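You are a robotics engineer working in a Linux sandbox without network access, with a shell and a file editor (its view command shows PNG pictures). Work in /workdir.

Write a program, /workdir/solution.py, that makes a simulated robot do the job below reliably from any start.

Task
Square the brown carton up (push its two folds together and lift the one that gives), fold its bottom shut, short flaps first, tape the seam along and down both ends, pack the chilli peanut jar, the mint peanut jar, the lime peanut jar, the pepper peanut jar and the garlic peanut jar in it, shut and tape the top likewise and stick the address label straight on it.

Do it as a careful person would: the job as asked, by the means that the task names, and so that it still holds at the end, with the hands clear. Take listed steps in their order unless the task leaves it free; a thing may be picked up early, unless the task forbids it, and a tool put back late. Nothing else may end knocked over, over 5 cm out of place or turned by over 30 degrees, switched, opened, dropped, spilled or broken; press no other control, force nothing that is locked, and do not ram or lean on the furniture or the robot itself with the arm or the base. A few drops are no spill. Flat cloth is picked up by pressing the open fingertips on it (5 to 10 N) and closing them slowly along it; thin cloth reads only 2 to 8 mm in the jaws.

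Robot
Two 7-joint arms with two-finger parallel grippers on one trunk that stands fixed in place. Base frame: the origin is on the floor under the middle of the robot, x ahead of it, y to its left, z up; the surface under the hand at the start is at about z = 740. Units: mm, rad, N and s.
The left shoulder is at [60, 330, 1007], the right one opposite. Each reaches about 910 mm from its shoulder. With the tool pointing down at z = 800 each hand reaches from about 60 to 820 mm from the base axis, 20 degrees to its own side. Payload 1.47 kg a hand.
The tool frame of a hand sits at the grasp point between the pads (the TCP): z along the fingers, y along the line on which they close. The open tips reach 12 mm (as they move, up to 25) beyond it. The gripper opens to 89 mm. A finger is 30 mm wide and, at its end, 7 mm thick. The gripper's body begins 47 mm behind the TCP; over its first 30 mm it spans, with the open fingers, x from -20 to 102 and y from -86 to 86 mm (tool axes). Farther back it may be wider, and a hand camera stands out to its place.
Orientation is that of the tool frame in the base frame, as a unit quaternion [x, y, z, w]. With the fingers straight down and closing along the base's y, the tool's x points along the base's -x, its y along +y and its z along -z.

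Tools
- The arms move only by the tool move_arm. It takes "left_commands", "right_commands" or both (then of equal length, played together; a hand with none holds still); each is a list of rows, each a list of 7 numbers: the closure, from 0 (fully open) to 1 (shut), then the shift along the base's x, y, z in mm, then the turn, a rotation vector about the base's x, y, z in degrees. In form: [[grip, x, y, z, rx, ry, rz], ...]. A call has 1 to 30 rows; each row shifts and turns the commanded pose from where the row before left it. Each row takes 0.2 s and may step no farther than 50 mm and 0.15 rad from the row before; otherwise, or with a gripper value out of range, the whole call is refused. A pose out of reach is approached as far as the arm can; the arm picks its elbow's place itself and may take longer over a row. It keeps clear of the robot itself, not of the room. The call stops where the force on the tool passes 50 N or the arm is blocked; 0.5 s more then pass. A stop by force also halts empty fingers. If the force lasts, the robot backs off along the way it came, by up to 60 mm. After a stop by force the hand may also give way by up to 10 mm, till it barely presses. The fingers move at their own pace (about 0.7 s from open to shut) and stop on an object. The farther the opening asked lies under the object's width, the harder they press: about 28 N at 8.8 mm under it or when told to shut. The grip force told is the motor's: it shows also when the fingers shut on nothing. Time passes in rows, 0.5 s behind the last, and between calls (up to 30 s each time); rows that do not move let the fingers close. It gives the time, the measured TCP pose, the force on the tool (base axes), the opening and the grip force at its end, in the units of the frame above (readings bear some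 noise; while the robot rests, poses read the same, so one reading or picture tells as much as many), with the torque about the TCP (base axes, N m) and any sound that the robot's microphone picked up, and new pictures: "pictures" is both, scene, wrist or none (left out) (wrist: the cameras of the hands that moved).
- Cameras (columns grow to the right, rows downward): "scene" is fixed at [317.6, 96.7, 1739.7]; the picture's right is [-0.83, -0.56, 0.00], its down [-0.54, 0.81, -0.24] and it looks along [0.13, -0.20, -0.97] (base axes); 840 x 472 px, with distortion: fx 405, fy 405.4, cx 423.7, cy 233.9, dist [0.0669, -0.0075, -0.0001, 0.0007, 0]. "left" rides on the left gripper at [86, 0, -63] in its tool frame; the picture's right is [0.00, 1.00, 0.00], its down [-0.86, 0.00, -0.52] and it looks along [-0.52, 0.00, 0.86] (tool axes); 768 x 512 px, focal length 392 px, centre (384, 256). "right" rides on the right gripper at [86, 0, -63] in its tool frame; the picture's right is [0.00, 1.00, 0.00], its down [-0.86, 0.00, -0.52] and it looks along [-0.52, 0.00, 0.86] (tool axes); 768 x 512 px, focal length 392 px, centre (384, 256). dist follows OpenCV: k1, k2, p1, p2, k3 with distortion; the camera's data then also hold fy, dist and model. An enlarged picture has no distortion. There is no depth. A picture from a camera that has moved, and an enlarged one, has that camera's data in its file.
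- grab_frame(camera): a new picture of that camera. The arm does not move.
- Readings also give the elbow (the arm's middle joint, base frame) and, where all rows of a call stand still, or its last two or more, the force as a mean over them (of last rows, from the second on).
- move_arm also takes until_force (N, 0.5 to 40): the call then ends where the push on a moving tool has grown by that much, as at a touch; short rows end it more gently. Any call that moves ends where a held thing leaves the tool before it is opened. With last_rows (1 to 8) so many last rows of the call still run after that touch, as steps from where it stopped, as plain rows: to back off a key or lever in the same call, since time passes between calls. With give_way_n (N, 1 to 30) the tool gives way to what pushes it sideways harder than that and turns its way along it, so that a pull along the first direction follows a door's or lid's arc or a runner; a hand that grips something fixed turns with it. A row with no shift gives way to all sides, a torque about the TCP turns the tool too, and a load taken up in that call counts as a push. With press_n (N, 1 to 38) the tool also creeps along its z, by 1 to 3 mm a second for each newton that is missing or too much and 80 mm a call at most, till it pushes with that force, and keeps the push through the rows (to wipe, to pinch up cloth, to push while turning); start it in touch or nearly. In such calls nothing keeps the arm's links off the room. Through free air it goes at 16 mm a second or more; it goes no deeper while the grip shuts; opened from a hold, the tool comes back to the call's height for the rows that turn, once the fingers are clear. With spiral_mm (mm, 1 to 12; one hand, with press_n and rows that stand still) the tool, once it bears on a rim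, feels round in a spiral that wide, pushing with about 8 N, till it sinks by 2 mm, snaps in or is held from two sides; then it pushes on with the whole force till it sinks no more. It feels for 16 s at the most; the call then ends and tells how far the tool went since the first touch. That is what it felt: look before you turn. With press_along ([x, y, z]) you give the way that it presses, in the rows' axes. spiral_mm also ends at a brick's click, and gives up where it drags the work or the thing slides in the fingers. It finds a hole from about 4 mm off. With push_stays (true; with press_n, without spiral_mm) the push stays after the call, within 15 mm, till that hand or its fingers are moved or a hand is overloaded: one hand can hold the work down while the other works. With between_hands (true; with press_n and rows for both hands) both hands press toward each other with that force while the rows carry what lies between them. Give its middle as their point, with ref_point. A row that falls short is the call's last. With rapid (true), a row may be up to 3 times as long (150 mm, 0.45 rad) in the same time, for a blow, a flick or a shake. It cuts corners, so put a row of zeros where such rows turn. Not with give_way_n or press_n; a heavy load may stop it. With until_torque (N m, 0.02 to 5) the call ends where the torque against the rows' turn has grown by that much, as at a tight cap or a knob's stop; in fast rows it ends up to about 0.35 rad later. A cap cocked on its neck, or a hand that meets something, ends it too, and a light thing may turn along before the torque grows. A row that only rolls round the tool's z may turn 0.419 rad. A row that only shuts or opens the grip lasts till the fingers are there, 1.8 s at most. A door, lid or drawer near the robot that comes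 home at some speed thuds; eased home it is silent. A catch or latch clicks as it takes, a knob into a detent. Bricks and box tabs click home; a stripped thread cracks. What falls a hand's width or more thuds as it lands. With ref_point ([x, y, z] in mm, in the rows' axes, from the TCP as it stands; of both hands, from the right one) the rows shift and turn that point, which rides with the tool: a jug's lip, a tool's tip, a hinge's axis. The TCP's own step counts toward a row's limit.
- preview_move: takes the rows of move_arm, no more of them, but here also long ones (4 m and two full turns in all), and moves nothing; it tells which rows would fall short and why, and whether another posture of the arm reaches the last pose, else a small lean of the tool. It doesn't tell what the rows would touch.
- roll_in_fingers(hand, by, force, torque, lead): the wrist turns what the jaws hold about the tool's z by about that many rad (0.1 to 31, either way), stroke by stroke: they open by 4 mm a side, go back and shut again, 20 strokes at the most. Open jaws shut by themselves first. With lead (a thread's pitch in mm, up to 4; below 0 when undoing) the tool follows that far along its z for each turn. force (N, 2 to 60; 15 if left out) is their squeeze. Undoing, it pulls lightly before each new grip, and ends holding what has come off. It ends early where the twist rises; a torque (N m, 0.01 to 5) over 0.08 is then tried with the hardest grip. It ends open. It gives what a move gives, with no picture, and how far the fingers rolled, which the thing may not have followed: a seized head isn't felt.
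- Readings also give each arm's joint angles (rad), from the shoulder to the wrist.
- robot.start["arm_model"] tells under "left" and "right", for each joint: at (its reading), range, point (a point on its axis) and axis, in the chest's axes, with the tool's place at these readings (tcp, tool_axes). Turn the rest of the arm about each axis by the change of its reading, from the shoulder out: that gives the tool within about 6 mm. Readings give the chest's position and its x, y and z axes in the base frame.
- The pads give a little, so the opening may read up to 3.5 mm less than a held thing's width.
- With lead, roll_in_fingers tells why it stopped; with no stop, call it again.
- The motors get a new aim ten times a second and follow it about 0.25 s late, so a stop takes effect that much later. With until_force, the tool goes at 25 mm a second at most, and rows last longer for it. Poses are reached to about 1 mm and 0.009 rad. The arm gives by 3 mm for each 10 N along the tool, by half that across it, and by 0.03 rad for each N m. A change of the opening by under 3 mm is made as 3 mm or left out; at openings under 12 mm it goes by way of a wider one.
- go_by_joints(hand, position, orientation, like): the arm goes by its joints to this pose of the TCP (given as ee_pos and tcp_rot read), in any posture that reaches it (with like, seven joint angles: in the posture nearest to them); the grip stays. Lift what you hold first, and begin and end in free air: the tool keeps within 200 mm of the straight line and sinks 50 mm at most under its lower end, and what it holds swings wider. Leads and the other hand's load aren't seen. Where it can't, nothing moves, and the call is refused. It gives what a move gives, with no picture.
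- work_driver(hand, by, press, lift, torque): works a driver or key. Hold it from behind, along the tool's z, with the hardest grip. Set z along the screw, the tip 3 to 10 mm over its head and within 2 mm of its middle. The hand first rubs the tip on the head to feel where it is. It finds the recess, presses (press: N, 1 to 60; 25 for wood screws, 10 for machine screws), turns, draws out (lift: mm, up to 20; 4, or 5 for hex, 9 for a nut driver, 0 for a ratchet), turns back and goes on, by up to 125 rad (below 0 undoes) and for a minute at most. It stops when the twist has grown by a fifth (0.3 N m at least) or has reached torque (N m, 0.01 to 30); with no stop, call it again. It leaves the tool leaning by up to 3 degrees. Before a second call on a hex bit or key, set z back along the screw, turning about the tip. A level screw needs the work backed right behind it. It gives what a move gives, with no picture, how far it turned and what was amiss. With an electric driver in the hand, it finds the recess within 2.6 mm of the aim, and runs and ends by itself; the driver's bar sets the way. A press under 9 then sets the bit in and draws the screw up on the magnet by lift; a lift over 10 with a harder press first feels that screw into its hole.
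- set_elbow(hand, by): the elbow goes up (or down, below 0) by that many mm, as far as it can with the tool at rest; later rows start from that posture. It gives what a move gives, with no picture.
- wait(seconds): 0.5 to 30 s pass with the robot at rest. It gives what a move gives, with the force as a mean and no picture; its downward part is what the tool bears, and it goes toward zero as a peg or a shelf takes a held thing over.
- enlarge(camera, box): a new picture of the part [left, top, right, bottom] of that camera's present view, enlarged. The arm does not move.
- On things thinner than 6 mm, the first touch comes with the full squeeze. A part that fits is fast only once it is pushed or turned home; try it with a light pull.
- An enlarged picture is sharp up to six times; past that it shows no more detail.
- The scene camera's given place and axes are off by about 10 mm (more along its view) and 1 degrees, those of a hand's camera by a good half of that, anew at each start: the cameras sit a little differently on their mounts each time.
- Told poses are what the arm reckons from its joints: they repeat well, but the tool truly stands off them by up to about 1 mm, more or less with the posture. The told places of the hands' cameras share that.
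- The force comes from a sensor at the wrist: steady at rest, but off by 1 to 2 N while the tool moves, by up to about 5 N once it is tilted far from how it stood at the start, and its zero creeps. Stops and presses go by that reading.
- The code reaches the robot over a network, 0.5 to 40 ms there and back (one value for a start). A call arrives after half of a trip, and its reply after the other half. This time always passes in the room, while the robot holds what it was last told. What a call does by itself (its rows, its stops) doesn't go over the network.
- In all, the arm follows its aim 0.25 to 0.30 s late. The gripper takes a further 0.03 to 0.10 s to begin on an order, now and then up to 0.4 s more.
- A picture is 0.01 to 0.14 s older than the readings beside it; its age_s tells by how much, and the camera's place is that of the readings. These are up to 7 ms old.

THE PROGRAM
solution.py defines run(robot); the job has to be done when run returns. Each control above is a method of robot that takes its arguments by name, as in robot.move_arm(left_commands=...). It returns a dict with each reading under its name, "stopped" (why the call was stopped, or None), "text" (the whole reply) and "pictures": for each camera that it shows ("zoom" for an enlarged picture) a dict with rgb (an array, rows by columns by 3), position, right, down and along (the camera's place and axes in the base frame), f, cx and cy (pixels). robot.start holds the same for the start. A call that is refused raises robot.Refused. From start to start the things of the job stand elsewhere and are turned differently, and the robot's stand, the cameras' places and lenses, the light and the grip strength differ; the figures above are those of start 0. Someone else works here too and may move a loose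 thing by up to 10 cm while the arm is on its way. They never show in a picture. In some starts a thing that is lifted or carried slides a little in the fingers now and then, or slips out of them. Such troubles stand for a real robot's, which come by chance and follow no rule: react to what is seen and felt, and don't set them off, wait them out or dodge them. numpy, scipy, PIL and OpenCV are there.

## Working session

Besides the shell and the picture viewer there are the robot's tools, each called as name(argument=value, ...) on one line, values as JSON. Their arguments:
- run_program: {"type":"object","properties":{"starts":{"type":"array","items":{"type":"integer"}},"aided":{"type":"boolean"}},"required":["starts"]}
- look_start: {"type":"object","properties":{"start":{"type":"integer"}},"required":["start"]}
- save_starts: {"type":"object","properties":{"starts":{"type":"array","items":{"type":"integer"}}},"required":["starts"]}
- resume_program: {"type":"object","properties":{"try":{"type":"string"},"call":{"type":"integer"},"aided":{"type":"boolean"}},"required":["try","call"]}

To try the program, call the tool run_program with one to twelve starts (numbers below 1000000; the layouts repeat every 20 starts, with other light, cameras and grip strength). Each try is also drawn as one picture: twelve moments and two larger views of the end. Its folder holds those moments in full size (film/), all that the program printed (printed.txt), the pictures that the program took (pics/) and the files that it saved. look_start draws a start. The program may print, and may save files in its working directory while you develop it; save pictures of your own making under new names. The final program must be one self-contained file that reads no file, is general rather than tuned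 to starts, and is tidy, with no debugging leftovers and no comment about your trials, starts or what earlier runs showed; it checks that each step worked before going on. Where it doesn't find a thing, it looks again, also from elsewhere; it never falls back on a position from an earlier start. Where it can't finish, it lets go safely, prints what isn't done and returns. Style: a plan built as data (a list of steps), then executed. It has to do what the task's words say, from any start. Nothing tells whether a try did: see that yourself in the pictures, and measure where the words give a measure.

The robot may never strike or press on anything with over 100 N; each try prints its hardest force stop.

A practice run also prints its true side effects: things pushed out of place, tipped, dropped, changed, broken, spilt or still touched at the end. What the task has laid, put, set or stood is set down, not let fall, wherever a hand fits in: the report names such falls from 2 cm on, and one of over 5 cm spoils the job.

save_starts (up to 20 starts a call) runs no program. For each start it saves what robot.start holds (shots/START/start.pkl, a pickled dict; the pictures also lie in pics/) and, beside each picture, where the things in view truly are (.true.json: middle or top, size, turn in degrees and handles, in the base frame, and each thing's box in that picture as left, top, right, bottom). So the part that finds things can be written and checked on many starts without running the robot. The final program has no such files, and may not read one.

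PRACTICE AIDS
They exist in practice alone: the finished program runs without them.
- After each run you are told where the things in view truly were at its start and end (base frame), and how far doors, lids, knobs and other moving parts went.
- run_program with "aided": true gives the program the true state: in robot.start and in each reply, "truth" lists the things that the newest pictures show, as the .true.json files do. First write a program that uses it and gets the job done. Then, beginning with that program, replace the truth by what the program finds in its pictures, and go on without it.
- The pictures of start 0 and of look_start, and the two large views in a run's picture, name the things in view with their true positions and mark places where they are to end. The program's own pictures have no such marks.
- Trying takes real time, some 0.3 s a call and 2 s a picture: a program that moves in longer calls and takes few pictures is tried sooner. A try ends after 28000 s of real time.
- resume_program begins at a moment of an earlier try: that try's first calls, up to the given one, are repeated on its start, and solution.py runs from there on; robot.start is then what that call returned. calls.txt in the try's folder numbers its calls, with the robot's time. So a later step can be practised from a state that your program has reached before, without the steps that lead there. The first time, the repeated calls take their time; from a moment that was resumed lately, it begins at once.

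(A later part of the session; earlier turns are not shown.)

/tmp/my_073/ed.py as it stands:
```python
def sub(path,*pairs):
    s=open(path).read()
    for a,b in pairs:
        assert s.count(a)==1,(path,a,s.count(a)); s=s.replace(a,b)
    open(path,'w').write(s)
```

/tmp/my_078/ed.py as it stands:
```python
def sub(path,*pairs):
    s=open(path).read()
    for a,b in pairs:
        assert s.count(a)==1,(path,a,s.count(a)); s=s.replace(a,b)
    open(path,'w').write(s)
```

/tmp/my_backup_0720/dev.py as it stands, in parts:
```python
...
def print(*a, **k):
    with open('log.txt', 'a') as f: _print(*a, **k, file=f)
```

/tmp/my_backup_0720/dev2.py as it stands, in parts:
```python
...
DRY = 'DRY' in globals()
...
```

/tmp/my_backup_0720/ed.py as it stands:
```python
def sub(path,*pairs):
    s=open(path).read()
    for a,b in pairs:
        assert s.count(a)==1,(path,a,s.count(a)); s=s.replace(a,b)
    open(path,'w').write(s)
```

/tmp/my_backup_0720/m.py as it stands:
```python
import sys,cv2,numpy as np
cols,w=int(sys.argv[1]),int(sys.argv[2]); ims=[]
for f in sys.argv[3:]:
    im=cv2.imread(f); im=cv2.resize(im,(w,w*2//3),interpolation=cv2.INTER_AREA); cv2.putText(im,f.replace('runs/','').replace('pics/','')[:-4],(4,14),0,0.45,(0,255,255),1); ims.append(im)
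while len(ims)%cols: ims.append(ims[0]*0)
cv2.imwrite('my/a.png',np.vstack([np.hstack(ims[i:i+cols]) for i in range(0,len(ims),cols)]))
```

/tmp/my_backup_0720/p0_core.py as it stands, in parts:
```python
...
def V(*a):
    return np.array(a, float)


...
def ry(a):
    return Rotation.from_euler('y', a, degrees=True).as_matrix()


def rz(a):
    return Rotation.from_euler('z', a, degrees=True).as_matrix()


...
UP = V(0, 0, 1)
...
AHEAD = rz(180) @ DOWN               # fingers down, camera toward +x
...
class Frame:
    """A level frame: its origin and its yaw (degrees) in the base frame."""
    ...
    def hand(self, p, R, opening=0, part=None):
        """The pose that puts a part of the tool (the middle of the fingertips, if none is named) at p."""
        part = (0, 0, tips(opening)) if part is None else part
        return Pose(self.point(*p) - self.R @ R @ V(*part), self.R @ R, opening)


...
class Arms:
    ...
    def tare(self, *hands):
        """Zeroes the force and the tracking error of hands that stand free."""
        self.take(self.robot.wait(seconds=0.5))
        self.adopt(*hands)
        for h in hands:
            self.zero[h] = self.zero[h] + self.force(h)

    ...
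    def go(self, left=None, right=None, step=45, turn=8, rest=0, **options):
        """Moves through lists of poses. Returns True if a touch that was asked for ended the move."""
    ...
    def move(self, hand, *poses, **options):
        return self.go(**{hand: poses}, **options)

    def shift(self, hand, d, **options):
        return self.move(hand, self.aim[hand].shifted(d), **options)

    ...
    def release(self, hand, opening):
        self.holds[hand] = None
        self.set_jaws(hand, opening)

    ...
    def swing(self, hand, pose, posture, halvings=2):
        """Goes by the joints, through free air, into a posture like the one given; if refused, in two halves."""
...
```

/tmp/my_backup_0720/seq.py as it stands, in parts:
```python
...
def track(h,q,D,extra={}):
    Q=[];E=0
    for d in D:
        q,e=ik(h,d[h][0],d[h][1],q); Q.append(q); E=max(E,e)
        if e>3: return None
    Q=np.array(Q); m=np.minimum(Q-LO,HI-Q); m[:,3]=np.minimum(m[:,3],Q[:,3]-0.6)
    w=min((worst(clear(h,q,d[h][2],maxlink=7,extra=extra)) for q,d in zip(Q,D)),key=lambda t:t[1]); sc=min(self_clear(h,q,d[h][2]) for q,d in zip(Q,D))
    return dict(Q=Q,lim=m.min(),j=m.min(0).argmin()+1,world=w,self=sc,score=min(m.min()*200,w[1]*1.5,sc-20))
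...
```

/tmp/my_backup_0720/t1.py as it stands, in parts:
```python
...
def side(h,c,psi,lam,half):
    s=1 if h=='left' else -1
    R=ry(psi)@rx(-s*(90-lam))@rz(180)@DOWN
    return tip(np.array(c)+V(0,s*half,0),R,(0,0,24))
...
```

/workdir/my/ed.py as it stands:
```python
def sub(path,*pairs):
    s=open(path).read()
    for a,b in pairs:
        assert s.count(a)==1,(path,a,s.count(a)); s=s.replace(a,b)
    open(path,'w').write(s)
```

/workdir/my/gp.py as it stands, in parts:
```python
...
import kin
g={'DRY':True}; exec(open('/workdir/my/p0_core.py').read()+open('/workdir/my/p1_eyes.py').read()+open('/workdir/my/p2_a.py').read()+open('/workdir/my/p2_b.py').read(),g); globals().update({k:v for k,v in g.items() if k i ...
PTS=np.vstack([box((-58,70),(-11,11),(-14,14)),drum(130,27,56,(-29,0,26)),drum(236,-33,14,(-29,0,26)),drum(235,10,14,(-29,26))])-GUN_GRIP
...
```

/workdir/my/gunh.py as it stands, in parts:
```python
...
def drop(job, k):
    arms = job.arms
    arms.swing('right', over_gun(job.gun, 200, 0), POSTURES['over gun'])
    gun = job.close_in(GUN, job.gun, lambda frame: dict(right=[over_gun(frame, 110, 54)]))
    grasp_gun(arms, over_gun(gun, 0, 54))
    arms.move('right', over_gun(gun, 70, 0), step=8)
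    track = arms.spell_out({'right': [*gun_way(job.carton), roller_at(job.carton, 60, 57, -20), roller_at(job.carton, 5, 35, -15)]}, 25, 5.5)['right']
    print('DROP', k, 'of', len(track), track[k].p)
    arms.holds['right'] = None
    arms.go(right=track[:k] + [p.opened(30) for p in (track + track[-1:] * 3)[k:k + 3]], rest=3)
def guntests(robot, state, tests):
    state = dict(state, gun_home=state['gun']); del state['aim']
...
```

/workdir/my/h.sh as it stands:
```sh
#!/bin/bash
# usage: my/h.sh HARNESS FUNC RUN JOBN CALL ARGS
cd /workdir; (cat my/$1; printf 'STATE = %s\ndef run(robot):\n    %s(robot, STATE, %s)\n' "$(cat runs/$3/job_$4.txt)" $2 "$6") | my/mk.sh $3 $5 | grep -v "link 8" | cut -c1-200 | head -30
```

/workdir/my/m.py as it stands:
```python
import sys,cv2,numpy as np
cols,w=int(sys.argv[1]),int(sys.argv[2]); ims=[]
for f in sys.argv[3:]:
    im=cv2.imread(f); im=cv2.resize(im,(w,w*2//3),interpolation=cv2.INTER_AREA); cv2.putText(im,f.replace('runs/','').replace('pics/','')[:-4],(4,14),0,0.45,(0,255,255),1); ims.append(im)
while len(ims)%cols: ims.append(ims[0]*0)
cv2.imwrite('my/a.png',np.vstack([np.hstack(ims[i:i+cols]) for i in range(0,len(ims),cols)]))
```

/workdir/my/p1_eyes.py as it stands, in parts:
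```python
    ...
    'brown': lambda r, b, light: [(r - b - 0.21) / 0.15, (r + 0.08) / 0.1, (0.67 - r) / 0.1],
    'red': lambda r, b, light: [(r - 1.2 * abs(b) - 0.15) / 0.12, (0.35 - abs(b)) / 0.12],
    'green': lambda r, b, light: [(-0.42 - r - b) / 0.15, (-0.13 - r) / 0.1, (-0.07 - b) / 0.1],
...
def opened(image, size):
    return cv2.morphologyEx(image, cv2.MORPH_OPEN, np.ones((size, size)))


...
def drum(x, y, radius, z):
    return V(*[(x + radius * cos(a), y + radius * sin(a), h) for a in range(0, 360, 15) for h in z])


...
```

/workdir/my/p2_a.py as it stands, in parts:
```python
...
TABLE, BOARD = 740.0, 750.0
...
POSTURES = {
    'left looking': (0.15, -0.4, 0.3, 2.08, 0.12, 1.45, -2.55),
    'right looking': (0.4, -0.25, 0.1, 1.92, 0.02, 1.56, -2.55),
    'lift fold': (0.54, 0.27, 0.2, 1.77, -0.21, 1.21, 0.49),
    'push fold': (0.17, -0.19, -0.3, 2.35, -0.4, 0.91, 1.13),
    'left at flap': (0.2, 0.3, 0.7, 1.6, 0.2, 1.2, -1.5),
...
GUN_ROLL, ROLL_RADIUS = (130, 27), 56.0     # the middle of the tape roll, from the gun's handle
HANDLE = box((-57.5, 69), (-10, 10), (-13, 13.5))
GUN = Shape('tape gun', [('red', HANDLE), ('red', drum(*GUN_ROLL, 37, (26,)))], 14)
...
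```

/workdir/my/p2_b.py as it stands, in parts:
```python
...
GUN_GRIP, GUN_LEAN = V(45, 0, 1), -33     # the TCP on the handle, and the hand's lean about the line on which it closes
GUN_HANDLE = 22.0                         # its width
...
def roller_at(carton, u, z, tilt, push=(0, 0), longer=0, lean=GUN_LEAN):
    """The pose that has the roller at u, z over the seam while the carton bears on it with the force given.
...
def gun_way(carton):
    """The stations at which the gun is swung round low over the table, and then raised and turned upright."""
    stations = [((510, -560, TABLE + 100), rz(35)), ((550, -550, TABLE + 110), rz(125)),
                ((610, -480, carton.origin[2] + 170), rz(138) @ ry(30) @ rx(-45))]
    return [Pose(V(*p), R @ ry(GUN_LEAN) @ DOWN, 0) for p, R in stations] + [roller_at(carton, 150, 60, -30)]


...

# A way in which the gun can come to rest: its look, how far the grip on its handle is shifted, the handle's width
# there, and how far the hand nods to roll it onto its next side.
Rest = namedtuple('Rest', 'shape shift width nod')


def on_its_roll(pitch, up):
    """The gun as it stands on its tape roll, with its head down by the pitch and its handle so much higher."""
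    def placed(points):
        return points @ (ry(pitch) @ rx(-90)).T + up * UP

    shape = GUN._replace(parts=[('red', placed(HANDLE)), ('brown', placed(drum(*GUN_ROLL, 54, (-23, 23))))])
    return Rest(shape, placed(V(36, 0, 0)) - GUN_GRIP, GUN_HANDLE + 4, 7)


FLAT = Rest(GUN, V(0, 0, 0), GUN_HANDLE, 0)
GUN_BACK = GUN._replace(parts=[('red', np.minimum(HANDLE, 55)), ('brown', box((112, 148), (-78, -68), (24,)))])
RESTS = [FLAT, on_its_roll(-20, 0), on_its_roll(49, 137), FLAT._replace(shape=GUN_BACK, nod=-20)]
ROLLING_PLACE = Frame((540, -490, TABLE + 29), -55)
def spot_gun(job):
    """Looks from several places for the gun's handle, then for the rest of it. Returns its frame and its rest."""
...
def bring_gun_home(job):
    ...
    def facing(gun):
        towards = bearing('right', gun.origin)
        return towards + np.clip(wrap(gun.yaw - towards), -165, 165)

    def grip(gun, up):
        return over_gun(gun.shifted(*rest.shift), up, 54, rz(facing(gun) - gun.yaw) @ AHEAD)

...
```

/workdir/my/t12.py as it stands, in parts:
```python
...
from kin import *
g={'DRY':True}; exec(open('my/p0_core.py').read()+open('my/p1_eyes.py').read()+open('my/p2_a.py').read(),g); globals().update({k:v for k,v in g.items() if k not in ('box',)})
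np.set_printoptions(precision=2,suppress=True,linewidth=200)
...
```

resume_program(try="100_start205", call=216, aided=true)

```text
start 205: the program ran to its end; ended at 730 s after 94 calls; force stops 0; side effects: carton back bottom is still touched; carton front bottom is still touched; tape gun is still touched; picture: runs/101_start205/film.png
truly, at the start (base frame, mm): brown carton middle [506.0, -149.0, 742.0], turned -85.0 degrees; chilli peanut jar middle [363.0, 168.0, 788.0], turned -98.0 degrees; brown carton inside top [462.0, -153.0, 838.0], turned -85.0 degrees; mint peanut jar middle [411.0, 77.0, 788.0], turned -89.0 degrees; lime peanut jar middle [455.0, 171.0, 788.0], turned -80.0 degrees; pepper peanut jar middle [503.0, 80.0, 788.0], turned -98.0 degrees; garlic peanut jar middle [547.0, 173.0, 788.0], turned -89.0 degrees; address label middle [696.0, 90.0, 815.0], turned -98.0 degrees; jar board middle [456.0, 125.0, 745.0], turned -89.0 degrees; brown carton left bottom flap middle [410.0, -137.0, 749.0], turned to 0.0 degrees (shut 90.0, open 0.0); brown carton left wall middle [505.0, -129.0, 749.0], turned to 2.0 degrees (shut 90.0, open 0.0); brown carton front bottom flap middle [408.0, -158.0, 742.0], turned to 0.0 degrees (shut 90.0, open 0.0); brown carton left top flap middle [599.0, -121.0, 749.0], turned to 0.0 degrees (shut 90.0, open 0.0); brown carton front top flap middle [605.0, -141.0, 742.0], turned to 0.0 degrees (shut 90.0, open 0.0); brown carton back bottom flap middle [424.0, -347.0, 752.0], turned to 0.0 degrees (shut 90.0, open 0.0); brown carton back wall middle [522.0, -339.0, 752.0], turned to 178.0 degrees (shut 90.0, open 0.0)
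truly, at the end (base frame, mm): brown carton middle [581.0, -78.0, 886.0], turned 136.0 degrees; chilli peanut jar middle [363.0, 168.0, 788.0], turned -98.0 degrees; brown carton inside top [514.0, -148.0, 931.0], turned 136.0 degrees; mint peanut jar middle [411.0, 77.0, 788.0], turned -89.0 degrees; lime peanut jar middle [455.0, 171.0, 788.0], turned -80.0 degrees; pepper peanut jar middle [503.0, 80.0, 788.0], turned -98.0 degrees; garlic peanut jar middle [547.0, 173.0, 788.0], turned -89.0 degrees; address label middle [696.0, 90.0, 815.0], turned -98.0 degrees; brown carton right bottom flap middle [461.0, -99.0, 934.0], turned to 89.7 degrees (shut 90.0, open 0.0); brown carton back bottom flap middle [476.0, -179.0, 941.0], turned to 85.7 degrees (shut 90.0, open 0.0); brown carton front bottom flap middle [547.0, -113.0, 941.0], turned to 85.6 degrees (shut 90.0, open 0.0); brown carton right wall middle [427.0, -65.0, 886.0], turned to 88.2 degrees (shut 90.0, open 0.0); red tape gun middle [219.0, -568.0, 1032.0], turned 180.0 degrees; brown carton back wall middle [442.0, -214.0, 886.0], turned to 91.8 degrees (shut 90.0, open 0.0); brown carton left bottom flap middle [562.0, -193.0, 934.0], turned to 89.7 degrees (shut 90.0, open 0.0); brown carton right top flap middle [428.0, -65.0, 792.0], turned to 0.9 degrees (shut 90.0, open 0.0)
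truly, parts that move: brown carton left bottom flap turns from 90 (shut) to 0 (open) degrees: 0 at the start, 0 to 89.7 on the way, 89.7 at the end; brown carton left wall turns from 90 (shut) to 0 (open) degrees: 2 at the start, 2 to 88 on the way, 88 at the end; brown carton front bottom flap turns from 90 (shut) to 0 (open) degrees: 0 at the start, 0 to 87.5 on the way, 85.6 at the end; brown carton left top flap turns from 90 (shut) to 0 (open) degrees: 0 at the start, 0 to 0 on the way, 0 at the end; brown carton front top flap turns from 90 (shut) to 0 (open) degrees: 0 at the start, 0 to 0 on the way, 0 at the end; brown carton back bottom flap turns from 90 (shut) to 0 (open) degrees: 0 at the start, 0 to 87.5 on the way, 85.7 at the end; brown carton back wall turns from 90 (shut) to 0 (open) degrees: 178 at the start, 91.8 to 178 on the way, 91.8 at the end; brown carton right bottom flap turns from 90 (shut) to 0 (open) degrees: 89.7 at the start, 89.6 to 89.7 on the way, 89.7 at the end
```

```bash
cd /workdir && cat > my/gl.sh <<'EOF'
#!/bin/bash
# log without the many candidate fits of one look
python3 - "$1" <<'PY'
import sys,re,collections
L=open(f'/workdir/runs/{sys.argv[1]}/log.txt').read().splitlines()
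c=collections.Counter(l.split(']')[0] for l in L if 'see tape' in l)
for l in L:
    if 'see tape' in l and c[l.split(']')[0]]>1: continue
    print(l[:200])
PY
EOF
chmod +x my/gl.sh; my/gl.sh 101_start205; ls runs/101_start205/pics | grep png | tr '\n' ' '
```

```text
TEST [] 0
  TRUE 1 False {}
   rest 0 [ 562.5 -402.4  769. ] -109 [ 88.   5.   1. -90.]
[12] see tape gun [ 561.3 -402.7  769. ] -108.5 fit 0.96 moved 1 err [ 1.2 -1.3  0. ] 0.5 1.1s
   [17 move_arm] stopped in row 22 (right hand): the held thing left the tool
   rest 0 [ 381.4 -535.3  769. ] -16 [ 87.  11.  10. -82.]
[29] see tape gun [ 382.5 -537.9  769. ] -15.5 fit 0.96 moved 3 err [ 0.8 -0.7  0. ] 0.5 0.7s
[35] gun down r p[ 415.9 -546.8  771. ] F[-0.5 -0.2 -0.9] w22.1
[38] see tape gun [ 372.5 -551.5  769. ] 5.2 fit 0.96 moved 1 err [ 1.4 -0.6  0. ] 0.2 1.5s
  TRUE 40 False {'centre': [463.0, -525.0, 769.0], 'yaw': 5.0, 'tilt': 0, 'foot_top_z': [740.0, 798.0], 'handles': [[371.0, -551.0, 769.0]]}
TEST [34] 40
[44] see tape gun [ 369.1 -551.2  769. ] 5.0 fit 0.89 moved 3 err [-1.9 -0.   0. ] 0.0 0.9s
DROP 34 of 52 [ 620.  -465.5 1107.4]
   [49 move_arm] stopped in row 8 (right hand): the held thing left the tool
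  TRUE 52 False {'centre': [512.0, -531.0, 769.0], 'yaw': 33.0, 'tilt': 0, 'foot_top_z': [740.0, 798.0], 'handles': [[444.0, -596.0, 769.0]]}
   rest 0 [ 443.1 -596.8  769. ] 33 [ 87.  -7.   1. -84.]
[63] see tape gun [ 444.2 -595.8  769. ] 32.8 fit 0.96 moved 2 err [0.3 0.  0. ] -0.2 0.8s
[69] gun down r p[ 415.8 -546.8  771.2] F[-0.4 -0.7 -0.2] w22.1
[72] see tape gun [ 371.8 -551.9  769. ] 5.2 fit 0.96 moved 1 err [ 0.7 -1.   0. ] 0.2 0.8s
  TRUE 74 False {'centre': [462.0, -526.0, 769.0], 'yaw': 5.0, 'tilt': 0, 'foot_top_z': [740.0, 798.0], 'handles': [[371.0, -551.0, 769.0]]}
TEST [38] 74
[78] see tape gun [ 368.2 -551.5  769. ] 5.2 fit 0.88 moved 4 err [-2.9 -0.2  0. ] 0.2 0.8s
DROP 38 of 52 [ 660.1 -407.3 1123. ]
  TRUE 85 True {'centre': [668.0, -356.0, 1036.0], 'yaw': 129.0, 'tilt': 91, 'foot_top_z': [870.0, 1201.0], 'handles': [[683.0, -375.0, 1127.0]]}
   rest 0 [ 166.5 -833.   769. ] -120 [  0. -78. -85.   0.]
FAILED the tape gun is not to be found lying so that it can be taken
  TRUE 94 True {'centre': [219.0, -568.0, 1032.0], 'yaw': 180.0, 'tilt': 83, 'foot_top_z': [876.0, 1188.0], 'handles': [[231.0, -551.0, 1125.0]]}
258_right.png 259_scene.png 262_right.png 264_right.png 266_right.png 271_right.png 280_right.png 282_right.png 284_right.png 289_right.png 298_right.png 300_scene.png 304_right.png 312_scene.png 315_right.png 317_right.png 319_right.png 324_right.png 333_right.png 335_scene.png 339_right.png 346_scene.png 349_right.png 351_right.png 353_right.png 354_right.png 355_scene.png 
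```

```bash
cd /workdir && python3 - <<'EOF'
import json,glob,numpy as np
for f in sorted(glob.glob('runs/*/states.jsonl')):
    S=[json.loads(l) for l in open(f)]
    for i,s in enumerate(S):
        st=s.get('stopped') or ''
        if 'held thing left' in st and i:
            h='left' if 'left hand' in st else 'right'
            w=[x.get(h+'_grip_width') for x in S[i-1:i+4]]
            if w[0] and w[0]>15: print(f[5:-13],s['n'],h,w,np.round(s[h+'_ee_pos']).tolist(),s.get('heard'))
EOF
```

```text
061_start16 37 left [51.4, 0.0, None] [460.0, 138.0, 1018.0] thud
071_start33 221 left [52.1, 0.0, 0.0, 69.5, 69.5] [434.0, 22.0, 1024.0] thud
071_start33 260 left [52.1, 8.7, 0.0, 70.5, 70.5] [398.0, 148.0, 1019.0] thud
072_start41 243 left [78.4, 68.0, 70.7, 70.7, 70.7] [476.0, 176.0, 986.0] thud
072_start46 247 left [52.1, 0.0, 0.0, 0.0, 69.9] [397.0, 79.0, 977.0] thud
073_start16 263 left [51.4, 47.7, 47.7, 47.7, 69.6] [510.0, 76.0, 990.0] thud
073_start42 255 left [51.6, 47.1, 47.1, 47.1, 70.5] [509.0, 66.0, 1005.0] thud
074_start45 31 left [51.3, 47.1] [560.0, 350.0, 847.0] thud
075_start45 33 left [51.3, 48.0, 69.9, 69.9, 69.9] [554.0, 334.0, 1028.0] thud
076_start45 39 left [51.3, 47.1, 47.1, 47.1, 69.9] [620.0, 354.0, 845.0] thud
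076_start45 391 left [51.6, 46.8, 46.8, 46.8, 69.6] [547.0, 174.0, 926.0] None
078_start42 61 left [51.6, 49.5, 48.3, 48.3, 69.9] [542.0, 299.0, 808.0] None
079_start23 98 right [22.1, 0.0, 0.0, 54.0, 54.0] [478.0, -487.0, 1089.0] thud
079_start25 206 left [51.1, 48.1, 48.1, 48.1, 69.7] [360.0, 168.0, 1017.0] thud
079_start25 391 right [22.0, 0.0, None, None, None] [418.0, -548.0, 892.0] thud
079_start28 97 right [22.1, 0.0, 0.0, 54.1, 54.1] [449.0, -532.0, 830.0] None
079_start28 109 right [22.1, 0.0, 0.0, 54.1, 54.1] [439.0, -526.0, 936.0] None
079_start29 221 left [52.0, 49.1, 49.1, 49.1, 69.9] [422.0, 70.0, 1018.0] thud
079_start41 286 left [51.7, 48.8, 48.8, 70.4, 70.4] [570.0, 162.0, 1019.0] thud
084_start19 230 left [51.7, 47.9, 47.9, 47.9, 70.0] [370.0, 166.0, 982.0] thud
084_start25 226 left [51.1, 48.1, 48.1, 48.1, 69.7] [360.0, 169.0, 946.0] None
084_start25 289 left [51.7, 49.1, 49.1, 70.4, 70.4] [395.0, 145.0, 1018.0] thud
093_start205 103 right [22.1, 0.0, 0.0, 0.0, None] [540.0, -553.0, 848.0] None
093_start205 130 right [22.1, 0.0, 0.0, 0.0, None] [589.0, -505.0, 1012.0] thud
093_start208 275 left [51.5, 48.7, 49.3, 69.7, 69.7] [484.0, 50.0, 1024.0] thud
093_start208 309 left [51.2, 47.9, 47.9, 70.3, 70.3] [532.0, 160.0, 1018.0] thud
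093_start237 241 left [51.6, 48.8, 48.8, 48.8, 70.0] [389.0, 125.0, 932.0] None
101_start205 17 right [22.1, 0.0, 0.0, 0.0, 0.0] [431.0, -542.0, 840.0] None
101_start205 49 right [22.1, 0.0, 29.9, 29.9, None] [513.0, -559.0, 841.0] None
```

```bash
cd /workdir && python3 - <<'EOF'
exec(open('/workdir/my/ed.py').read())
sub('my/gunh.py',("    print('DROP', k,","""    if k < 0:
        F = Frame((520, -470, TABLE), -42)
        arms.move('right', *gun_way(job.carton)[:3], roller_at(F, 0, 200, -41), roller_at(F, 0, 75, -41), step=25, turn=5.5, rest=1); arms.tare('right')
        arms.shift('right', -50 * UP, step=3, until_force=3.5); arms.release('right', 44)
        arms.shift('right', -70 * arms.aim['right'].R[:, 2], step=8); return
    print('DROP', k,"""),
("    arms.go(right=track[:k] + [p.opened(30) for p in (track + track[-1:] * 3)[k:k + 3]], rest=3)\n","    arms.go(right=track[:k] + [track[k].opened(30)] * 2 + [track[k].opened(80)], rest=5)\n"))
EOF
my/h.sh gunh.py guntests 093_start205 94 94 "[[-1], [38], [41], [44], [48]]" | grep -v stretched
```

```text
call 20 swing right: line 10
dry ok 163 calls 267 s {'left': array([ 0.3,  0.2,  0.6,  1.9, -0.2,  0.8, -1.3]), 'right': array([-0.4, -0.2, -0.2,  2.1, -0. ,  1.2, -0.6])}
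```

resume_program(try="098_start205", call=155, aided=true)

```text
start 205: the program ran to its end; ended at 447 s after 38 calls; force stops 0; side effects: carton back bottom is still touched; carton front bottom is still touched; picture: runs/102_start205/film.png
truly, at the start (base frame, mm): brown carton middle [506.0, -149.0, 742.0], turned -85.0 degrees; chilli peanut jar middle [363.0, 168.0, 788.0], turned -98.0 degrees; brown carton inside top [462.0, -153.0, 838.0], turned -85.0 degrees; mint peanut jar middle [411.0, 77.0, 788.0], turned -89.0 degrees; lime peanut jar middle [455.0, 171.0, 788.0], turned -80.0 degrees; pepper peanut jar middle [503.0, 80.0, 788.0], turned -98.0 degrees; garlic peanut jar middle [547.0, 173.0, 788.0], turned -89.0 degrees; address label middle [696.0, 90.0, 815.0], turned -98.0 degrees; jar board middle [456.0, 125.0, 745.0], turned -89.0 degrees; brown carton left bottom flap middle [410.0, -137.0, 749.0], turned to 0.0 degrees (shut 90.0, open 0.0); brown carton left wall middle [505.0, -129.0, 749.0], turned to 2.0 degrees (shut 90.0, open 0.0); brown carton front bottom flap middle [408.0, -158.0, 742.0], turned to 0.0 degrees (shut 90.0, open 0.0); brown carton left top flap middle [599.0, -121.0, 749.0], turned to 0.0 degrees (shut 90.0, open 0.0); brown carton front top flap middle [605.0, -141.0, 742.0], turned to 0.0 degrees (shut 90.0, open 0.0); brown carton back bottom flap middle [424.0, -347.0, 752.0], turned to 0.0 degrees (shut 90.0, open 0.0); brown carton back wall middle [522.0, -339.0, 752.0], turned to 178.0 degrees (shut 90.0, open 0.0)
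truly, at the end (base frame, mm): brown carton middle [581.0, -78.0, 886.0], turned 136.0 degrees; chilli peanut jar middle [363.0, 168.0, 788.0], turned -98.0 degrees; brown carton inside top [514.0, -148.0, 931.0], turned 136.0 degrees; mint peanut jar middle [411.0, 77.0, 788.0], turned -89.0 degrees; lime peanut jar middle [455.0, 171.0, 788.0], turned -80.0 degrees; pepper peanut jar middle [503.0, 80.0, 788.0], turned -98.0 degrees; garlic peanut jar middle [547.0, 173.0, 788.0], turned -89.0 degrees; address label middle [696.0, 90.0, 815.0], turned -98.0 degrees; brown carton right bottom flap middle [461.0, -100.0, 933.0], turned to 89.7 degrees (shut 90.0, open 0.0); brown carton back bottom flap middle [476.0, -179.0, 939.0], turned to 87.4 degrees (shut 90.0, open 0.0); brown carton front bottom flap middle [548.0, -113.0, 939.0], turned to 87.4 degrees (shut 90.0, open 0.0); brown carton right wall middle [427.0, -65.0, 886.0], turned to 88.0 degrees (shut 90.0, open 0.0); red tape gun middle [700.0, -637.0, 789.0], turned 132.0 degrees; brown carton back wall middle [443.0, -214.0, 886.0], turned to 92.0 degrees (shut 90.0, open 0.0); brown carton left bottom flap middle [563.0, -192.0, 933.0], turned to 89.7 degrees (shut 90.0, open 0.0); brown carton right top flap middle [428.0, -66.0, 792.0], turned to 1.0 degrees (shut 90.0, open 0.0)
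truly, parts that move: brown carton left bottom flap turns from 90 (shut) to 0 (open) degrees: 0 at the start, 0 to 89.7 on the way, 89.7 at the end; brown carton left wall turns from 90 (shut) to 0 (open) degrees: 2 at the start, 2 to 88 on the way, 88 at the end; brown carton front bottom flap turns from 90 (shut) to 0 (open) degrees: 0 at the start, 0 to 87.5 on the way, 87.4 at the end; brown carton left top flap turns from 90 (shut) to 0 (open) degrees: 0 at the start, 0 to 0 on the way, 0 at the end; brown carton front top flap turns from 90 (shut) to 0 (open) degrees: 0 at the start, 0 to 0 on the way, 0 at the end; brown carton back bottom flap turns from 90 (shut) to 0 (open) degrees: 0 at the start, 0 to 87.5 on the way, 87.4 at the end; brown carton back wall turns from 90 (shut) to 0 (open) degrees: 178 at the start, 92 to 178 on the way, 92 at the end; brown carton right bottom flap turns from 90 (shut) to 0 (open) degrees: 89.7 at the start, 89.7 to 89.7 on the way, 89.7 at the end
```

```bash
cd /workdir && my/gl.sh 102_start205; ls runs/102_start205/pics | grep png | tr '\n' ' '
```

```text
TEST [-1] 0
[4] see tape gun [ 367.8 -551.8  769. ] 5.0 fit 0.89 moved 4 err [-2.3 -0.6  0. ] 0.0 1.5s
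  TRUE 15 True {'centre': [618.0, -549.0, 827.0], 'yaw': 133.0, 'tilt': 90, 'foot_top_z': [671.0, 983.0], 'handles': [[651.0, -585.0, 908.0]]}
   rest 1 [ 703.5 -581.8  769. ] 151 [-22.  64.  57.  11.]
[27] see tape gun [ 807.4 -593.1  769. ] 186.5 fit -0.99 moved 105 err [  54.2 -108.6   -3. ] 54.5 0.9s
[29] see tape gun [ 761.5 -709.   769. ] 132.1 fit 0.63 moved 140 err [-1.2  3.1 -3. ] 0.1 0.8s
[33] see tape gun [ 762.1 -707.8  769. ] 132.2 fit 0.16 moved 1 err [-0.7  1.9 -3. ] 0.2 0.9s
[35] see tape gun [ 764.5 -710.6  769. ] 132.1 fit 0.65 moved 3 err [-4.4  2.  -3. ] 0.1 0.8s
   [36 move_arm] right hand out of reach, approached as far as the arm can: row 6 (row 6: the arm is stretched; short by 9.0 mm and 0.017 rad)
FAILED a pose is out of reach
  TRUE 38 True {'centre': [700.0, -637.0, 789.0], 'yaw': 132.0, 'tilt': 90, 'foot_top_z': [676.0, 903.0], 'handles': [[763.0, -706.0, 772.0]]}
191_scene.png 195_right.png 207_scene.png 211_right.png 213_right.png 215_right.png 220_right.png 222_right.png 226_right.png 228_right.png 230_right.png 231_scene.png 
```

```bash
cd /workdir && python3 my/m.py 4 400 runs/102_start205/pics/{207_scene,211_right,213_right,215_right,220_right,226_right,228_right,231_scene}.png
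```

```text
(no output)
```

View /workdir/my/a.png

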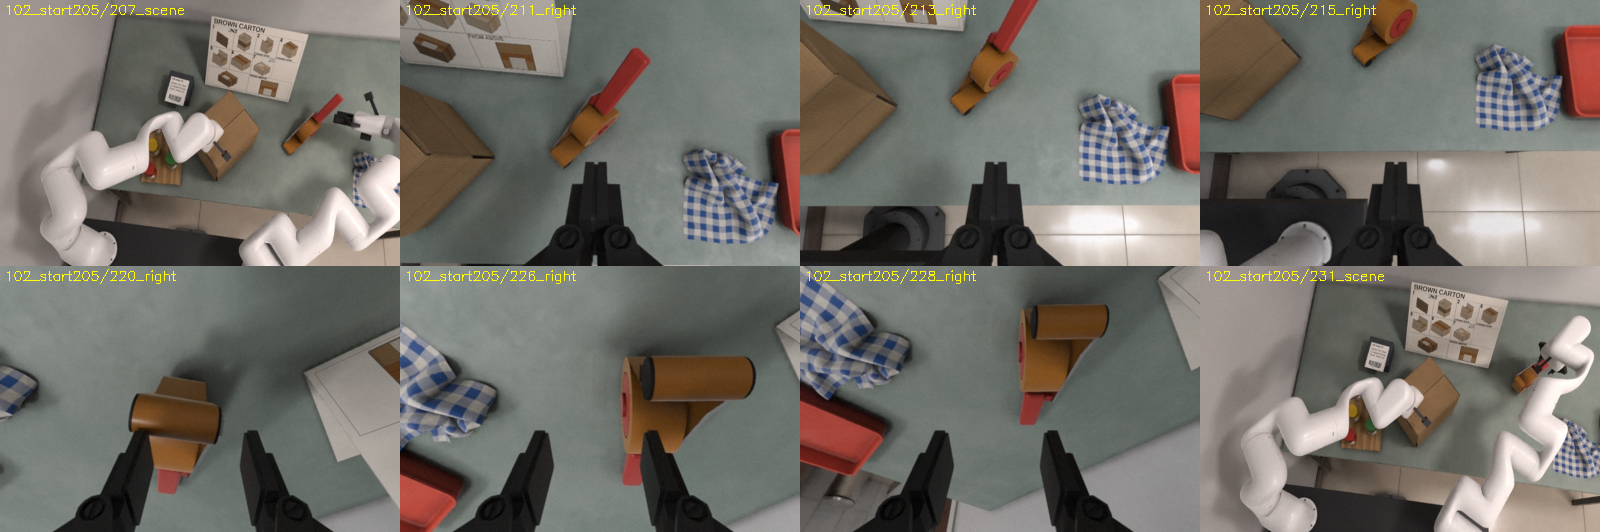

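```bash
cd /workdir && python3 - <<'EOF'
exec(open('/workdir/my/ed.py').read())
sub('my/p1_eyes.py',("    'red': lambda","    'brown or red': lambda r, b, light: [(r - b - 0.21) / 0.15, (r + 0.08) / 0.1],\n    'red': lambda"))
sub('my/p2_b.py',("""    shape = GUN._replace(parts=[('red', placed(HANDLE)), ('brown', placed(drum(*GUN_ROLL, 54, (-23, 23))))])
""","""    shape = GUN._replace(parts=[('red', placed(HANDLE)), ('brown or red', placed(drum(*GUN_ROLL, 54, (-23, 23))))])
"""))
EOF
my/h.sh gunh.py guntests 093_start205 94 94 "[[-1], [38], [41], [44], [48]]" | grep -v stretched
```

```text
call 20 swing right: line 10
dry ok 163 calls 267 s {'left': array([ 0.3,  0.2,  0.6,  1.9, -0.2,  0.8, -1.3]), 'right': array([-0.4, -0.2, -0.2,  2.1, -0. ,  1.2, -0.6])}
```

resume_program(try="098_start205", call=155, aided=true)

```text
start 205: the program ran to its end; ended at 800 s after 153 calls; force stops 0; side effects: carton back bottom is still touched; carton front bottom is still touched; picture: runs/103_start205/film.png
truly, at the start (base frame, mm): brown carton middle [506.0, -149.0, 742.0], turned -85.0 degrees; chilli peanut jar middle [363.0, 168.0, 788.0], turned -98.0 degrees; brown carton inside top [462.0, -153.0, 838.0], turned -85.0 degrees; mint peanut jar middle [411.0, 77.0, 788.0], turned -89.0 degrees; lime peanut jar middle [455.0, 171.0, 788.0], turned -80.0 degrees; pepper peanut jar middle [503.0, 80.0, 788.0], turned -98.0 degrees; garlic peanut jar middle [547.0, 173.0, 788.0], turned -89.0 degrees; address label middle [696.0, 90.0, 815.0], turned -98.0 degrees; jar board middle [456.0, 125.0, 745.0], turned -89.0 degrees; brown carton left bottom flap middle [410.0, -137.0, 749.0], turned to 0.0 degrees (shut 90.0, open 0.0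); brown carton left wall middle [505.0, -129.0, 749.0], turned to 2.0 degrees (shut 90.0, open 0.0); brown carton front bottom flap middle [408.0, -158.0, 742.0], turned to 0.0 degrees (shut 90.0, open 0.0); brown carton left top flap middle [599.0, -121.0, 749.0], turned to 0.0 degrees (shut 90.0, open 0.0); brown carton front top flap middle [605.0, -141.0, 742.0], turned to 0.0 degrees (shut 90.0, open 0.0); brown carton back bottom flap middle [424.0, -347.0, 752.0], turned to 0.0 degrees (shut 90.0, open 0.0); brown carton back wall middle [522.0, -339.0, 752.0], turned to 178.0 degrees (shut 90.0, open 0.0)
truly, at the end (base frame, mm): brown carton middle [581.0, -78.0, 886.0], turned 136.0 degrees; chilli peanut jar middle [363.0, 168.0, 788.0], turned -98.0 degrees; brown carton inside top [514.0, -148.0, 931.0], turned 136.0 degrees; mint peanut jar middle [411.0, 77.0, 788.0], turned -89.0 degrees; lime peanut jar middle [455.0, 171.0, 788.0], turned -80.0 degrees; pepper peanut jar middle [503.0, 80.0, 788.0], turned -98.0 degrees; garlic peanut jar middle [547.0, 173.0, 788.0], turned -89.0 degrees; address label middle [696.0, 90.0, 815.0], turned -98.0 degrees; brown carton right bottom flap middle [461.0, -100.0, 933.0], turned to 89.7 degrees (shut 90.0, open 0.0); brown carton back bottom flap middle [476.0, -179.0, 939.0], turned to 87.3 degrees (shut 90.0, open 0.0); brown carton front bottom flap middle [548.0, -113.0, 939.0], turned to 87.3 degrees (shut 90.0, open 0.0); brown carton right wall middle [427.0, -65.0, 886.0], turned to 88.0 degrees (shut 90.0, open 0.0); brown carton back wall middle [443.0, -214.0, 886.0], turned to 92.0 degrees (shut 90.0, open 0.0); brown carton left bottom flap middle [563.0, -192.0, 933.0], turned to 89.7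 degrees (shut 90.0, open 0.0); red tape gun middle [569.0, -532.0, 827.0], turned 134.0 degrees; brown carton right top flap middle [428.0, -66.0, 792.0], turned to 0.9 degrees (shut 90.0, open 0.0)
truly, parts that move: brown carton left bottom flap turns from 90 (shut) to 0 (open) degrees: 0 at the start, 0 to 89.7 on the way, 89.7 at the end; brown carton left wall turns from 90 (shut) to 0 (open) degrees: 2 at the start, 2 to 88 on the way, 88 at the end; brown carton front bottom flap turns from 90 (shut) to 0 (open) degrees: 0 at the start, 0 to 87.5 on the way, 87.3 at the end; brown carton left top flap turns from 90 (shut) to 0 (open) degrees: 0 at the start, 0 to 0 on the way, 0 at the end; brown carton front top flap turns from 90 (shut) to 0 (open) degrees: 0 at the start, 0 to 0 on the way, 0 at the end; brown carton back bottom flap turns from 90 (shut) to 0 (open) degrees: 0 at the start, 0 to 87.5 on the way, 87.3 at the end; brown carton back wall turns from 90 (shut) to 0 (open) degrees: 178 at the start, 92 to 178 on the way, 92 at the end; brown carton right bottom flap turns from 90 (shut) to 0 (open) degrees: 89.7 at the start, 89.7 to 89.7 on the way, 89.7 at the end
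```

```bash
cd /workdir && my/gl.sh 103_start205; ls runs/103_start205/pics | grep png | tr '\n' ' '
```

```text
TEST [-1] 0
[4] see tape gun [ 367.9 -551.5  769. ] 5.1 fit 0.89 moved 4 err [-2.2 -0.3  0. ] 0.1 0.8s
  TRUE 15 True {'centre': [618.0, -548.0, 827.0], 'yaw': 130.0, 'tilt': 90, 'foot_top_z': [671.0, 983.0], 'handles': [[649.0, -586.0, 908.0]]}
   rest 2 [ 646.9 -586.7  769. ] 130 [-21.  73.  98.  12.]
[27] see tape gun [ 646.1 -586.9  769. ] 129.7 fit 0.98 moved 1 err [   1.2    2.8 -139. ] -0.3 0.8s
   rest 2 [ 638.8 -581.2  769. ] 130 [-10.  70.  98.   9.]
[44] see tape gun [ 638.3 -581.4  769. ] 129.8 fit 0.98 moved 1 err [   0.6    3.  -139. ] -0.2 0.7s
   rest 2 [ 635.6 -580.2  769. ] 131 [-11.  64.  98.   8.]
[61] see tape gun [ 635.1 -580.1  769. ] 130.5 fit 0.98 moved 0 err [   1.     2.9 -139. ] -0.5 1.3s
   rest 2 [ 631.7 -578.9  769. ] 130 [-11.  62.  98.  25.]
[78] see tape gun [ 631.2 -579.2  769. ] 130.2 fit 0.98 moved 1 err [   0.9    3.  -139. ] -0.8 1.3s
   rest 2 [ 625.4 -577.8  769. ] 131 [-6. 60. 98. 26.]
[95] see tape gun [ 624.9 -578.1  769. ] 130.6 fit 0.98 moved 1 err [   1.2    3.1 -139. ] -0.4 0.9s
   rest 2 [ 616.9 -574.   769. ] 132 [-7. 59. 98. 29.]
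[112] see tape gun [ 616.1 -574.1  769. ] 131.6 fit 0.98 moved 1 err [   1.1    2.9 -139. ] -0.4 1.1s
   rest 2 [ 611.8 -573.9  769. ] 131 [-7. 53. 98. 28.]
[129] see tape gun [ 611.4 -574.   769. ] 131.1 fit 0.98 moved 0 err [   1.     2.6 -139. ] -0.9 1.2s
   rest 2 [ 606.1 -572.8  769. ] 131 [-8. 50. 98. 31.]
[146] see tape gun [ 605.5 -572.8  769. ] 130.8 fit 0.98 moved 1 err [   1.1    2.4 -139. ] -0.2 0.9s
FAILED the tape gun cannot be laid at its place
  TRUE 153 True {'centre': [569.0, -532.0, 827.0], 'yaw': 134.0, 'tilt': 90, 'foot_top_z': [671.0, 983.0], 'handles': [[603.0, -567.0, 908.0]]}
191_scene.png 195_right.png 207_scene.png 211_right.png 213_right.png 215_right.png 220_right.png 229_right.png 231_right.png 233_right.png 238_right.png 247_right.png 249_right.png 251_right.png 256_right.png 265_right.png 267_right.png 269_right.png 274_right.png 283_right.png 285_right.png 287_right.png 292_right.png 301_right.png 303_right.png 305_right.png 310_right.png 319_right.png 321_right.png 323_right.png 328_right.png 337_right.png 339_right.png 341_right.png 346_right.png 352_right.png 353_scene.png 
```

```bash
cd /workdir && python3 - <<'EOF'
import json,numpy as np
for l in open('runs/103_start205/states.jsonl'):
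    s=json.loads(l)
    if 'right_joint angles' in s and s['n'] in (28,29,30,31,32,46,47,48): print(s['n'],s['call'],s['right_ee_pos'],s['right_grip_width'],s['right_contact_force'])
EOF
```

```text
28 move_arm [631.4, -568.6, 893.8] 54.1 [0.4, -0.1, -0.1]
29 move_arm [635.3, -568.2, 887.2] 55.6 [3.9, 0.4, 9.2]
30 move_arm [633.4, -571.6, 887.2] 34.1 [1.0, -2.5, 9.2]
31 move_arm [633.2, -571.5, 887.2] 53.6 [0.6, 0.1, -0.1]
32 move_arm [631.3, -569.0, 968.1] 53.6 [0.6, 0.2, -0.3]
46 move_arm [626.1, -564.7, 887.4] 55.1 [2.7, -0.3, 9.1]
47 move_arm [626.1, -565.8, 889.1] 34.3 [2.2, -1.2, 12.5]
48 move_arm [625.9, -565.7, 889.2] 54.1 [0.3, 0.1, -0.3]
```

```bash
cd /workdir && python3 - <<'EOF'
exec(open('/workdir/my/ed.py').read())
sub('my/p2_b.py',("""# A way in which the gun can come to rest: its look, how far the grip on its handle is shifted, the handle's width
# there, and how far the hand nods to roll it onto its next side.
Rest = namedtuple('Rest', 'shape shift width nod')
""","""# A way in which the gun can come to rest: its look, the shift and the lean of the grip on its handle, the handle's
# width in that grip, and how far the hand nods to roll it onto its next side.
Rest = namedtuple('Rest', 'shape shift lean width nod')
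"""),("Rest(shape, placed(V(36, 0, 0)) - GUN_GRIP, GUN_HANDLE + 4, 7)","Rest(shape, placed(V(14, 0, 0)) - GUN_GRIP, min(pitch, 0), GUN_HANDLE + 4, 0)"),
("FLAT = Rest(GUN, V(0, 0, 0), GUN_HANDLE, 0)","FLAT = Rest(GUN, V(0, 0, 0), 0, GUN_HANDLE, 0)"),
("on_its_roll(-20, 0)","on_its_roll(-20, 3)"),
("rz(facing(gun) - gun.yaw) @ AHEAD)","rz(facing(gun) - gun.yaw) @ ry(rest.lean) @ AHEAD)"))
sub('my/gunh.py',("        arms.shift('right', -70 * arms.aim['right'].R[:, 2], step=8); return\n","""        arms.shift('right', -70 * arms.aim['right'].R[:, 2], step=8)
        if k == -2:
            gun, rest = spot_gun(job)
            if DRY: gun = Frame((540, -560, 769), 130)
            arms.swing('right', gun.hand((-30, 0, 250), AHEAD), POSTURES['over fallen gun'] + V(0, 0, 0, 0, 0, 0, -2.6))
            arms.move('right', gun.hand((-20, 0, 190), AHEAD), gun.hand((-70, 0, 105), AHEAD), gun.hand((-115, 0, 55), AHEAD), gun.hand((-150, 0, 50), ry(-10) @ AHEAD), gun.hand((-130, 0, 150), AHEAD), step=8)
        return
"""),("F = Frame((520, -470, TABLE), -42)","F = Frame((520, -470, TABLE), -42) if k == -1 else Frame((410, -440, TABLE), -50)"))
EOF
my/h.sh gunh.py guntests 093_start205 94 94 "[[-1], [38], [41], [44], [48], [-2]]" | grep -v stretched
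```

```text
call 20 swing right: line 10
dry ok 210 calls 351 s {'left': array([ 0.3,  0.2,  0.6,  1.9, -0.2,  0.8, -1.3]), 'right': array([-0.4, -0.2, -0.2,  2.1, -0. ,  1.2, -0.6])}
```

resume_program(try="098_start205", call=155, aided=true)

```text
start 205: the program ran to its end; ended at 794 s after 153 calls; force stops 0; side effects: carton back bottom is still touched; carton front bottom is still touched; picture: runs/104_start205/film.png
truly, at the start (base frame, mm): brown carton middle [506.0, -149.0, 742.0], turned -85.0 degrees; chilli peanut jar middle [363.0, 168.0, 788.0], turned -98.0 degrees; brown carton inside top [462.0, -153.0, 838.0], turned -85.0 degrees; mint peanut jar middle [411.0, 77.0, 788.0], turned -89.0 degrees; lime peanut jar middle [455.0, 171.0, 788.0], turned -80.0 degrees; pepper peanut jar middle [503.0, 80.0, 788.0], turned -98.0 degrees; garlic peanut jar middle [547.0, 173.0, 788.0], turned -89.0 degrees; address label middle [696.0, 90.0, 815.0], turned -98.0 degrees; jar board middle [456.0, 125.0, 745.0], turned -89.0 degrees; brown carton left bottom flap middle [410.0, -137.0, 749.0], turned to 0.0 degrees (shut 90.0, open 0.0); brown carton left wall middle [505.0, -129.0, 749.0], turned to 2.0 degrees (shut 90.0, open 0.0); brown carton front bottom flap middle [408.0, -158.0, 742.0], turned to 0.0 degrees (shut 90.0, open 0.0); brown carton left top flap middle [599.0, -121.0, 749.0], turned to 0.0 degrees (shut 90.0, open 0.0); brown carton front top flap middle [605.0, -141.0, 742.0], turned to 0.0 degrees (shut 90.0, open 0.0); brown carton back bottom flap middle [424.0, -347.0, 752.0], turned to 0.0 degrees (shut 90.0, open 0.0); brown carton back wall middle [522.0, -339.0, 752.0], turned to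 178.0 degrees (shut 90.0, open 0.0)
truly, at the end (base frame, mm): brown carton middle [581.0, -78.0, 886.0], turned 136.0 degrees; chilli peanut jar middle [363.0, 168.0, 788.0], turned -98.0 degrees; brown carton inside top [514.0, -148.0, 931.0], turned 136.0 degrees; mint peanut jar middle [411.0, 77.0, 788.0], turned -89.0 degrees; lime peanut jar middle [455.0, 171.0, 788.0], turned -80.0 degrees; pepper peanut jar middle [503.0, 80.0, 788.0], turned -98.0 degrees; garlic peanut jar middle [547.0, 173.0, 788.0], turned -89.0 degrees; address label middle [696.0, 90.0, 815.0], turned -98.0 degrees; brown carton right bottom flap middle [461.0, -100.0, 933.0], turned to 89.7 degrees (shut 90.0, open 0.0); brown carton back bottom flap middle [476.0, -179.0, 939.0], turned to 87.4 degrees (shut 90.0, open 0.0); brown carton front bottom flap middle [548.0, -113.0, 939.0], turned to 87.3 degrees (shut 90.0, open 0.0); brown carton right wall middle [427.0, -65.0, 886.0], turned to 88.0 degrees (shut 90.0, open 0.0); brown carton back wall middle [443.0, -214.0, 886.0], turned to 92.0 degrees (shut 90.0, open 0.0); brown carton left bottom flap middle [563.0, -192.0, 933.0], turned to 89.7 degrees (shut 90.0, open 0.0); brown carton right top flap middle [428.0, -66.0, 792.0], turned to 0.9 degrees (shut 90.0, open 0.0); red tape gun middle [608.0, -554.0, 827.0], turned 123.0 degrees
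truly, parts that move: brown carton left bottom flap turns from 90 (shut) to 0 (open) degrees: 0 at the start, 0 to 89.7 on the way, 89.7 at the end; brown carton left wall turns from 90 (shut) to 0 (open) degrees: 2 at the start, 2 to 88 on the way, 88 at the end; brown carton front bottom flap turns from 90 (shut) to 0 (open) degrees: 0 at the start, 0 to 87.5 on the way, 87.3 at the end; brown carton left top flap turns from 90 (shut) to 0 (open) degrees: 0 at the start, 0 to 0 on the way, 0 at the end; brown carton front top flap turns from 90 (shut) to 0 (open) degrees: 0 at the start, 0 to 0 on the way, 0 at the end; brown carton back bottom flap turns from 90 (shut) to 0 (open) degrees: 0 at the start, 0 to 87.5 on the way, 87.4 at the end; brown carton back wall turns from 90 (shut) to 0 (open) degrees: 178 at the start, 92 to 178 on the way, 92 at the end; brown carton right bottom flap turns from 90 (shut) to 0 (open) degrees: 89.7 at the start, 89.7 to 89.7 on the way, 89.7 at the end
```

```bash
cd /workdir && my/gl.sh 104_start205; ls runs/104_start205/pics | grep png | tr '\n' ' '
```

```text
TEST [-1] 0
[4] see tape gun [ 367.9 -551.5  769. ] 5.1 fit 0.89 moved 4 err [-2.2 -0.3  0. ] 0.1 0.7s
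  TRUE 15 True {'centre': [618.0, -546.0, 827.0], 'yaw': 134.0, 'tilt': 90, 'foot_top_z': [671.0, 983.0], 'handles': [[652.0, -582.0, 908.0]]}
   rest 2 [ 649.7 -582.6  769. ] 134 [-21.  84.  98.  11.]
[27] see tape gun [ 649.1 -583.   769. ] 133.3 fit 0.98 moved 1 err [   1.3    2.8 -139. ] -0.7 0.7s
   rest 2 [ 647.3 -585.2  769. ] 132 [-21.  79.  98.  11.]
[44] see tape gun [ 646.7 -585.5  769. ] 131.8 fit 0.98 moved 1 err [   1.1    3.4 -139. ] -0.2 1.0s
   rest 2 [ 645.  -587.1  769. ] 131 [-21.  75.  98.  11.]
[61] see tape gun [ 644.  -586.9  769. ] 130.2 fit 0.98 moved 1 err [   1.2    2.8 -139. ] -0.8 0.9s
   rest 2 [ 643.7 -588.6  769. ] 129 [-2. 72. 98. 10.]
[78] see tape gun [ 642.7 -588.6  769. ] 129.0 fit 0.98 moved 1 err [   1.7    2.9 -139. ] -1.0 0.9s
   rest 2 [ 641.7 -589.9  769. ] 128 [-2. 71. 98. 10.]
[95] see tape gun [ 640.4 -590.   769. ] 128.0 fit 0.98 moved 1 err [   1.5    3.5 -139. ] -0.0 0.8s
   rest 2 [ 639.  -591.4  769. ] 127 [-11.  67.  98.  10.]
[112] see tape gun [ 638.3 -591.6  769. ] 126.4 fit 0.98 moved 1 err [   1.2    2.5 -139. ] -0.6 0.8s
   rest 2 [ 637.1 -592.8  769. ] 125 [-2. 63. 98.  9.]
[129] see tape gun [ 636.2 -592.9  769. ] 124.9 fit 0.98 moved 1 err [   0.9    2.9 -139. ] -0.1 0.9s
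   rest 2 [ 634.5 -594.2  769. ] 124 [-1. 61. 98.  9.]
[146] see tape gun [ 633.9 -594.6  769. ] 123.5 fit 0.98 moved 1 err [   1.2    2.9 -139. ] -0.5 0.9s
FAILED the tape gun cannot be laid at its place
  TRUE 153 True {'centre': [608.0, -554.0, 827.0], 'yaw': 123.0, 'tilt': 90, 'foot_top_z': [671.0, 983.0], 'handles': [[635.0, -595.0, 908.0]]}
191_scene.png 195_right.png 207_scene.png 211_right.png 213_right.png 215_right.png 220_right.png 229_right.png 231_right.png 233_right.png 238_right.png 247_right.png 249_right.png 251_right.png 256_right.png 265_right.png 267_right.png 269_right.png 274_right.png 283_right.png 285_right.png 287_right.png 292_right.png 301_right.png 303_right.png 305_right.png 310_right.png 319_right.png 321_right.png 323_right.png 328_right.png 337_right.png 339_right.png 341_right.png 346_right.png 352_right.png 353_scene.png 
```

```bash
cd /workdir && python3 - <<'EOF'
import json,numpy as np
for l in open('runs/104_start205/states.jsonl'):
    s=json.loads(l)
    if 'right_joint angles' in s and s['n'] in (28,29,30,46,47,64,81): print(s['n'],s['call'],s['right_ee_pos'],s['right_grip_width'],s['right_contact_force'])
EOF
```

```text
28 move_arm [642.1, -576.7, 910.4] 54.1 [0.4, 0.0, -0.5]
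29 move_arm [642.8, -576.0, 895.3] 54.1 [0.4, 0.1, -0.3]
30 move_arm [642.9, -576.2, 895.6] 34.1 [1.3, 0.5, 0.5]
46 move_arm [640.2, -578.2, 895.3] 54.1 [0.1, 0.2, -0.2]
47 move_arm [640.4, -578.0, 895.6] 34.1 [0.9, 0.5, 0.0]
64 move_arm [638.6, -578.8, 895.2] 34.1 [0.7, 0.5, 0.1]
81 move_arm [637.6, -581.0, 895.1] 34.1 [0.6, 0.2, -0.2]
```

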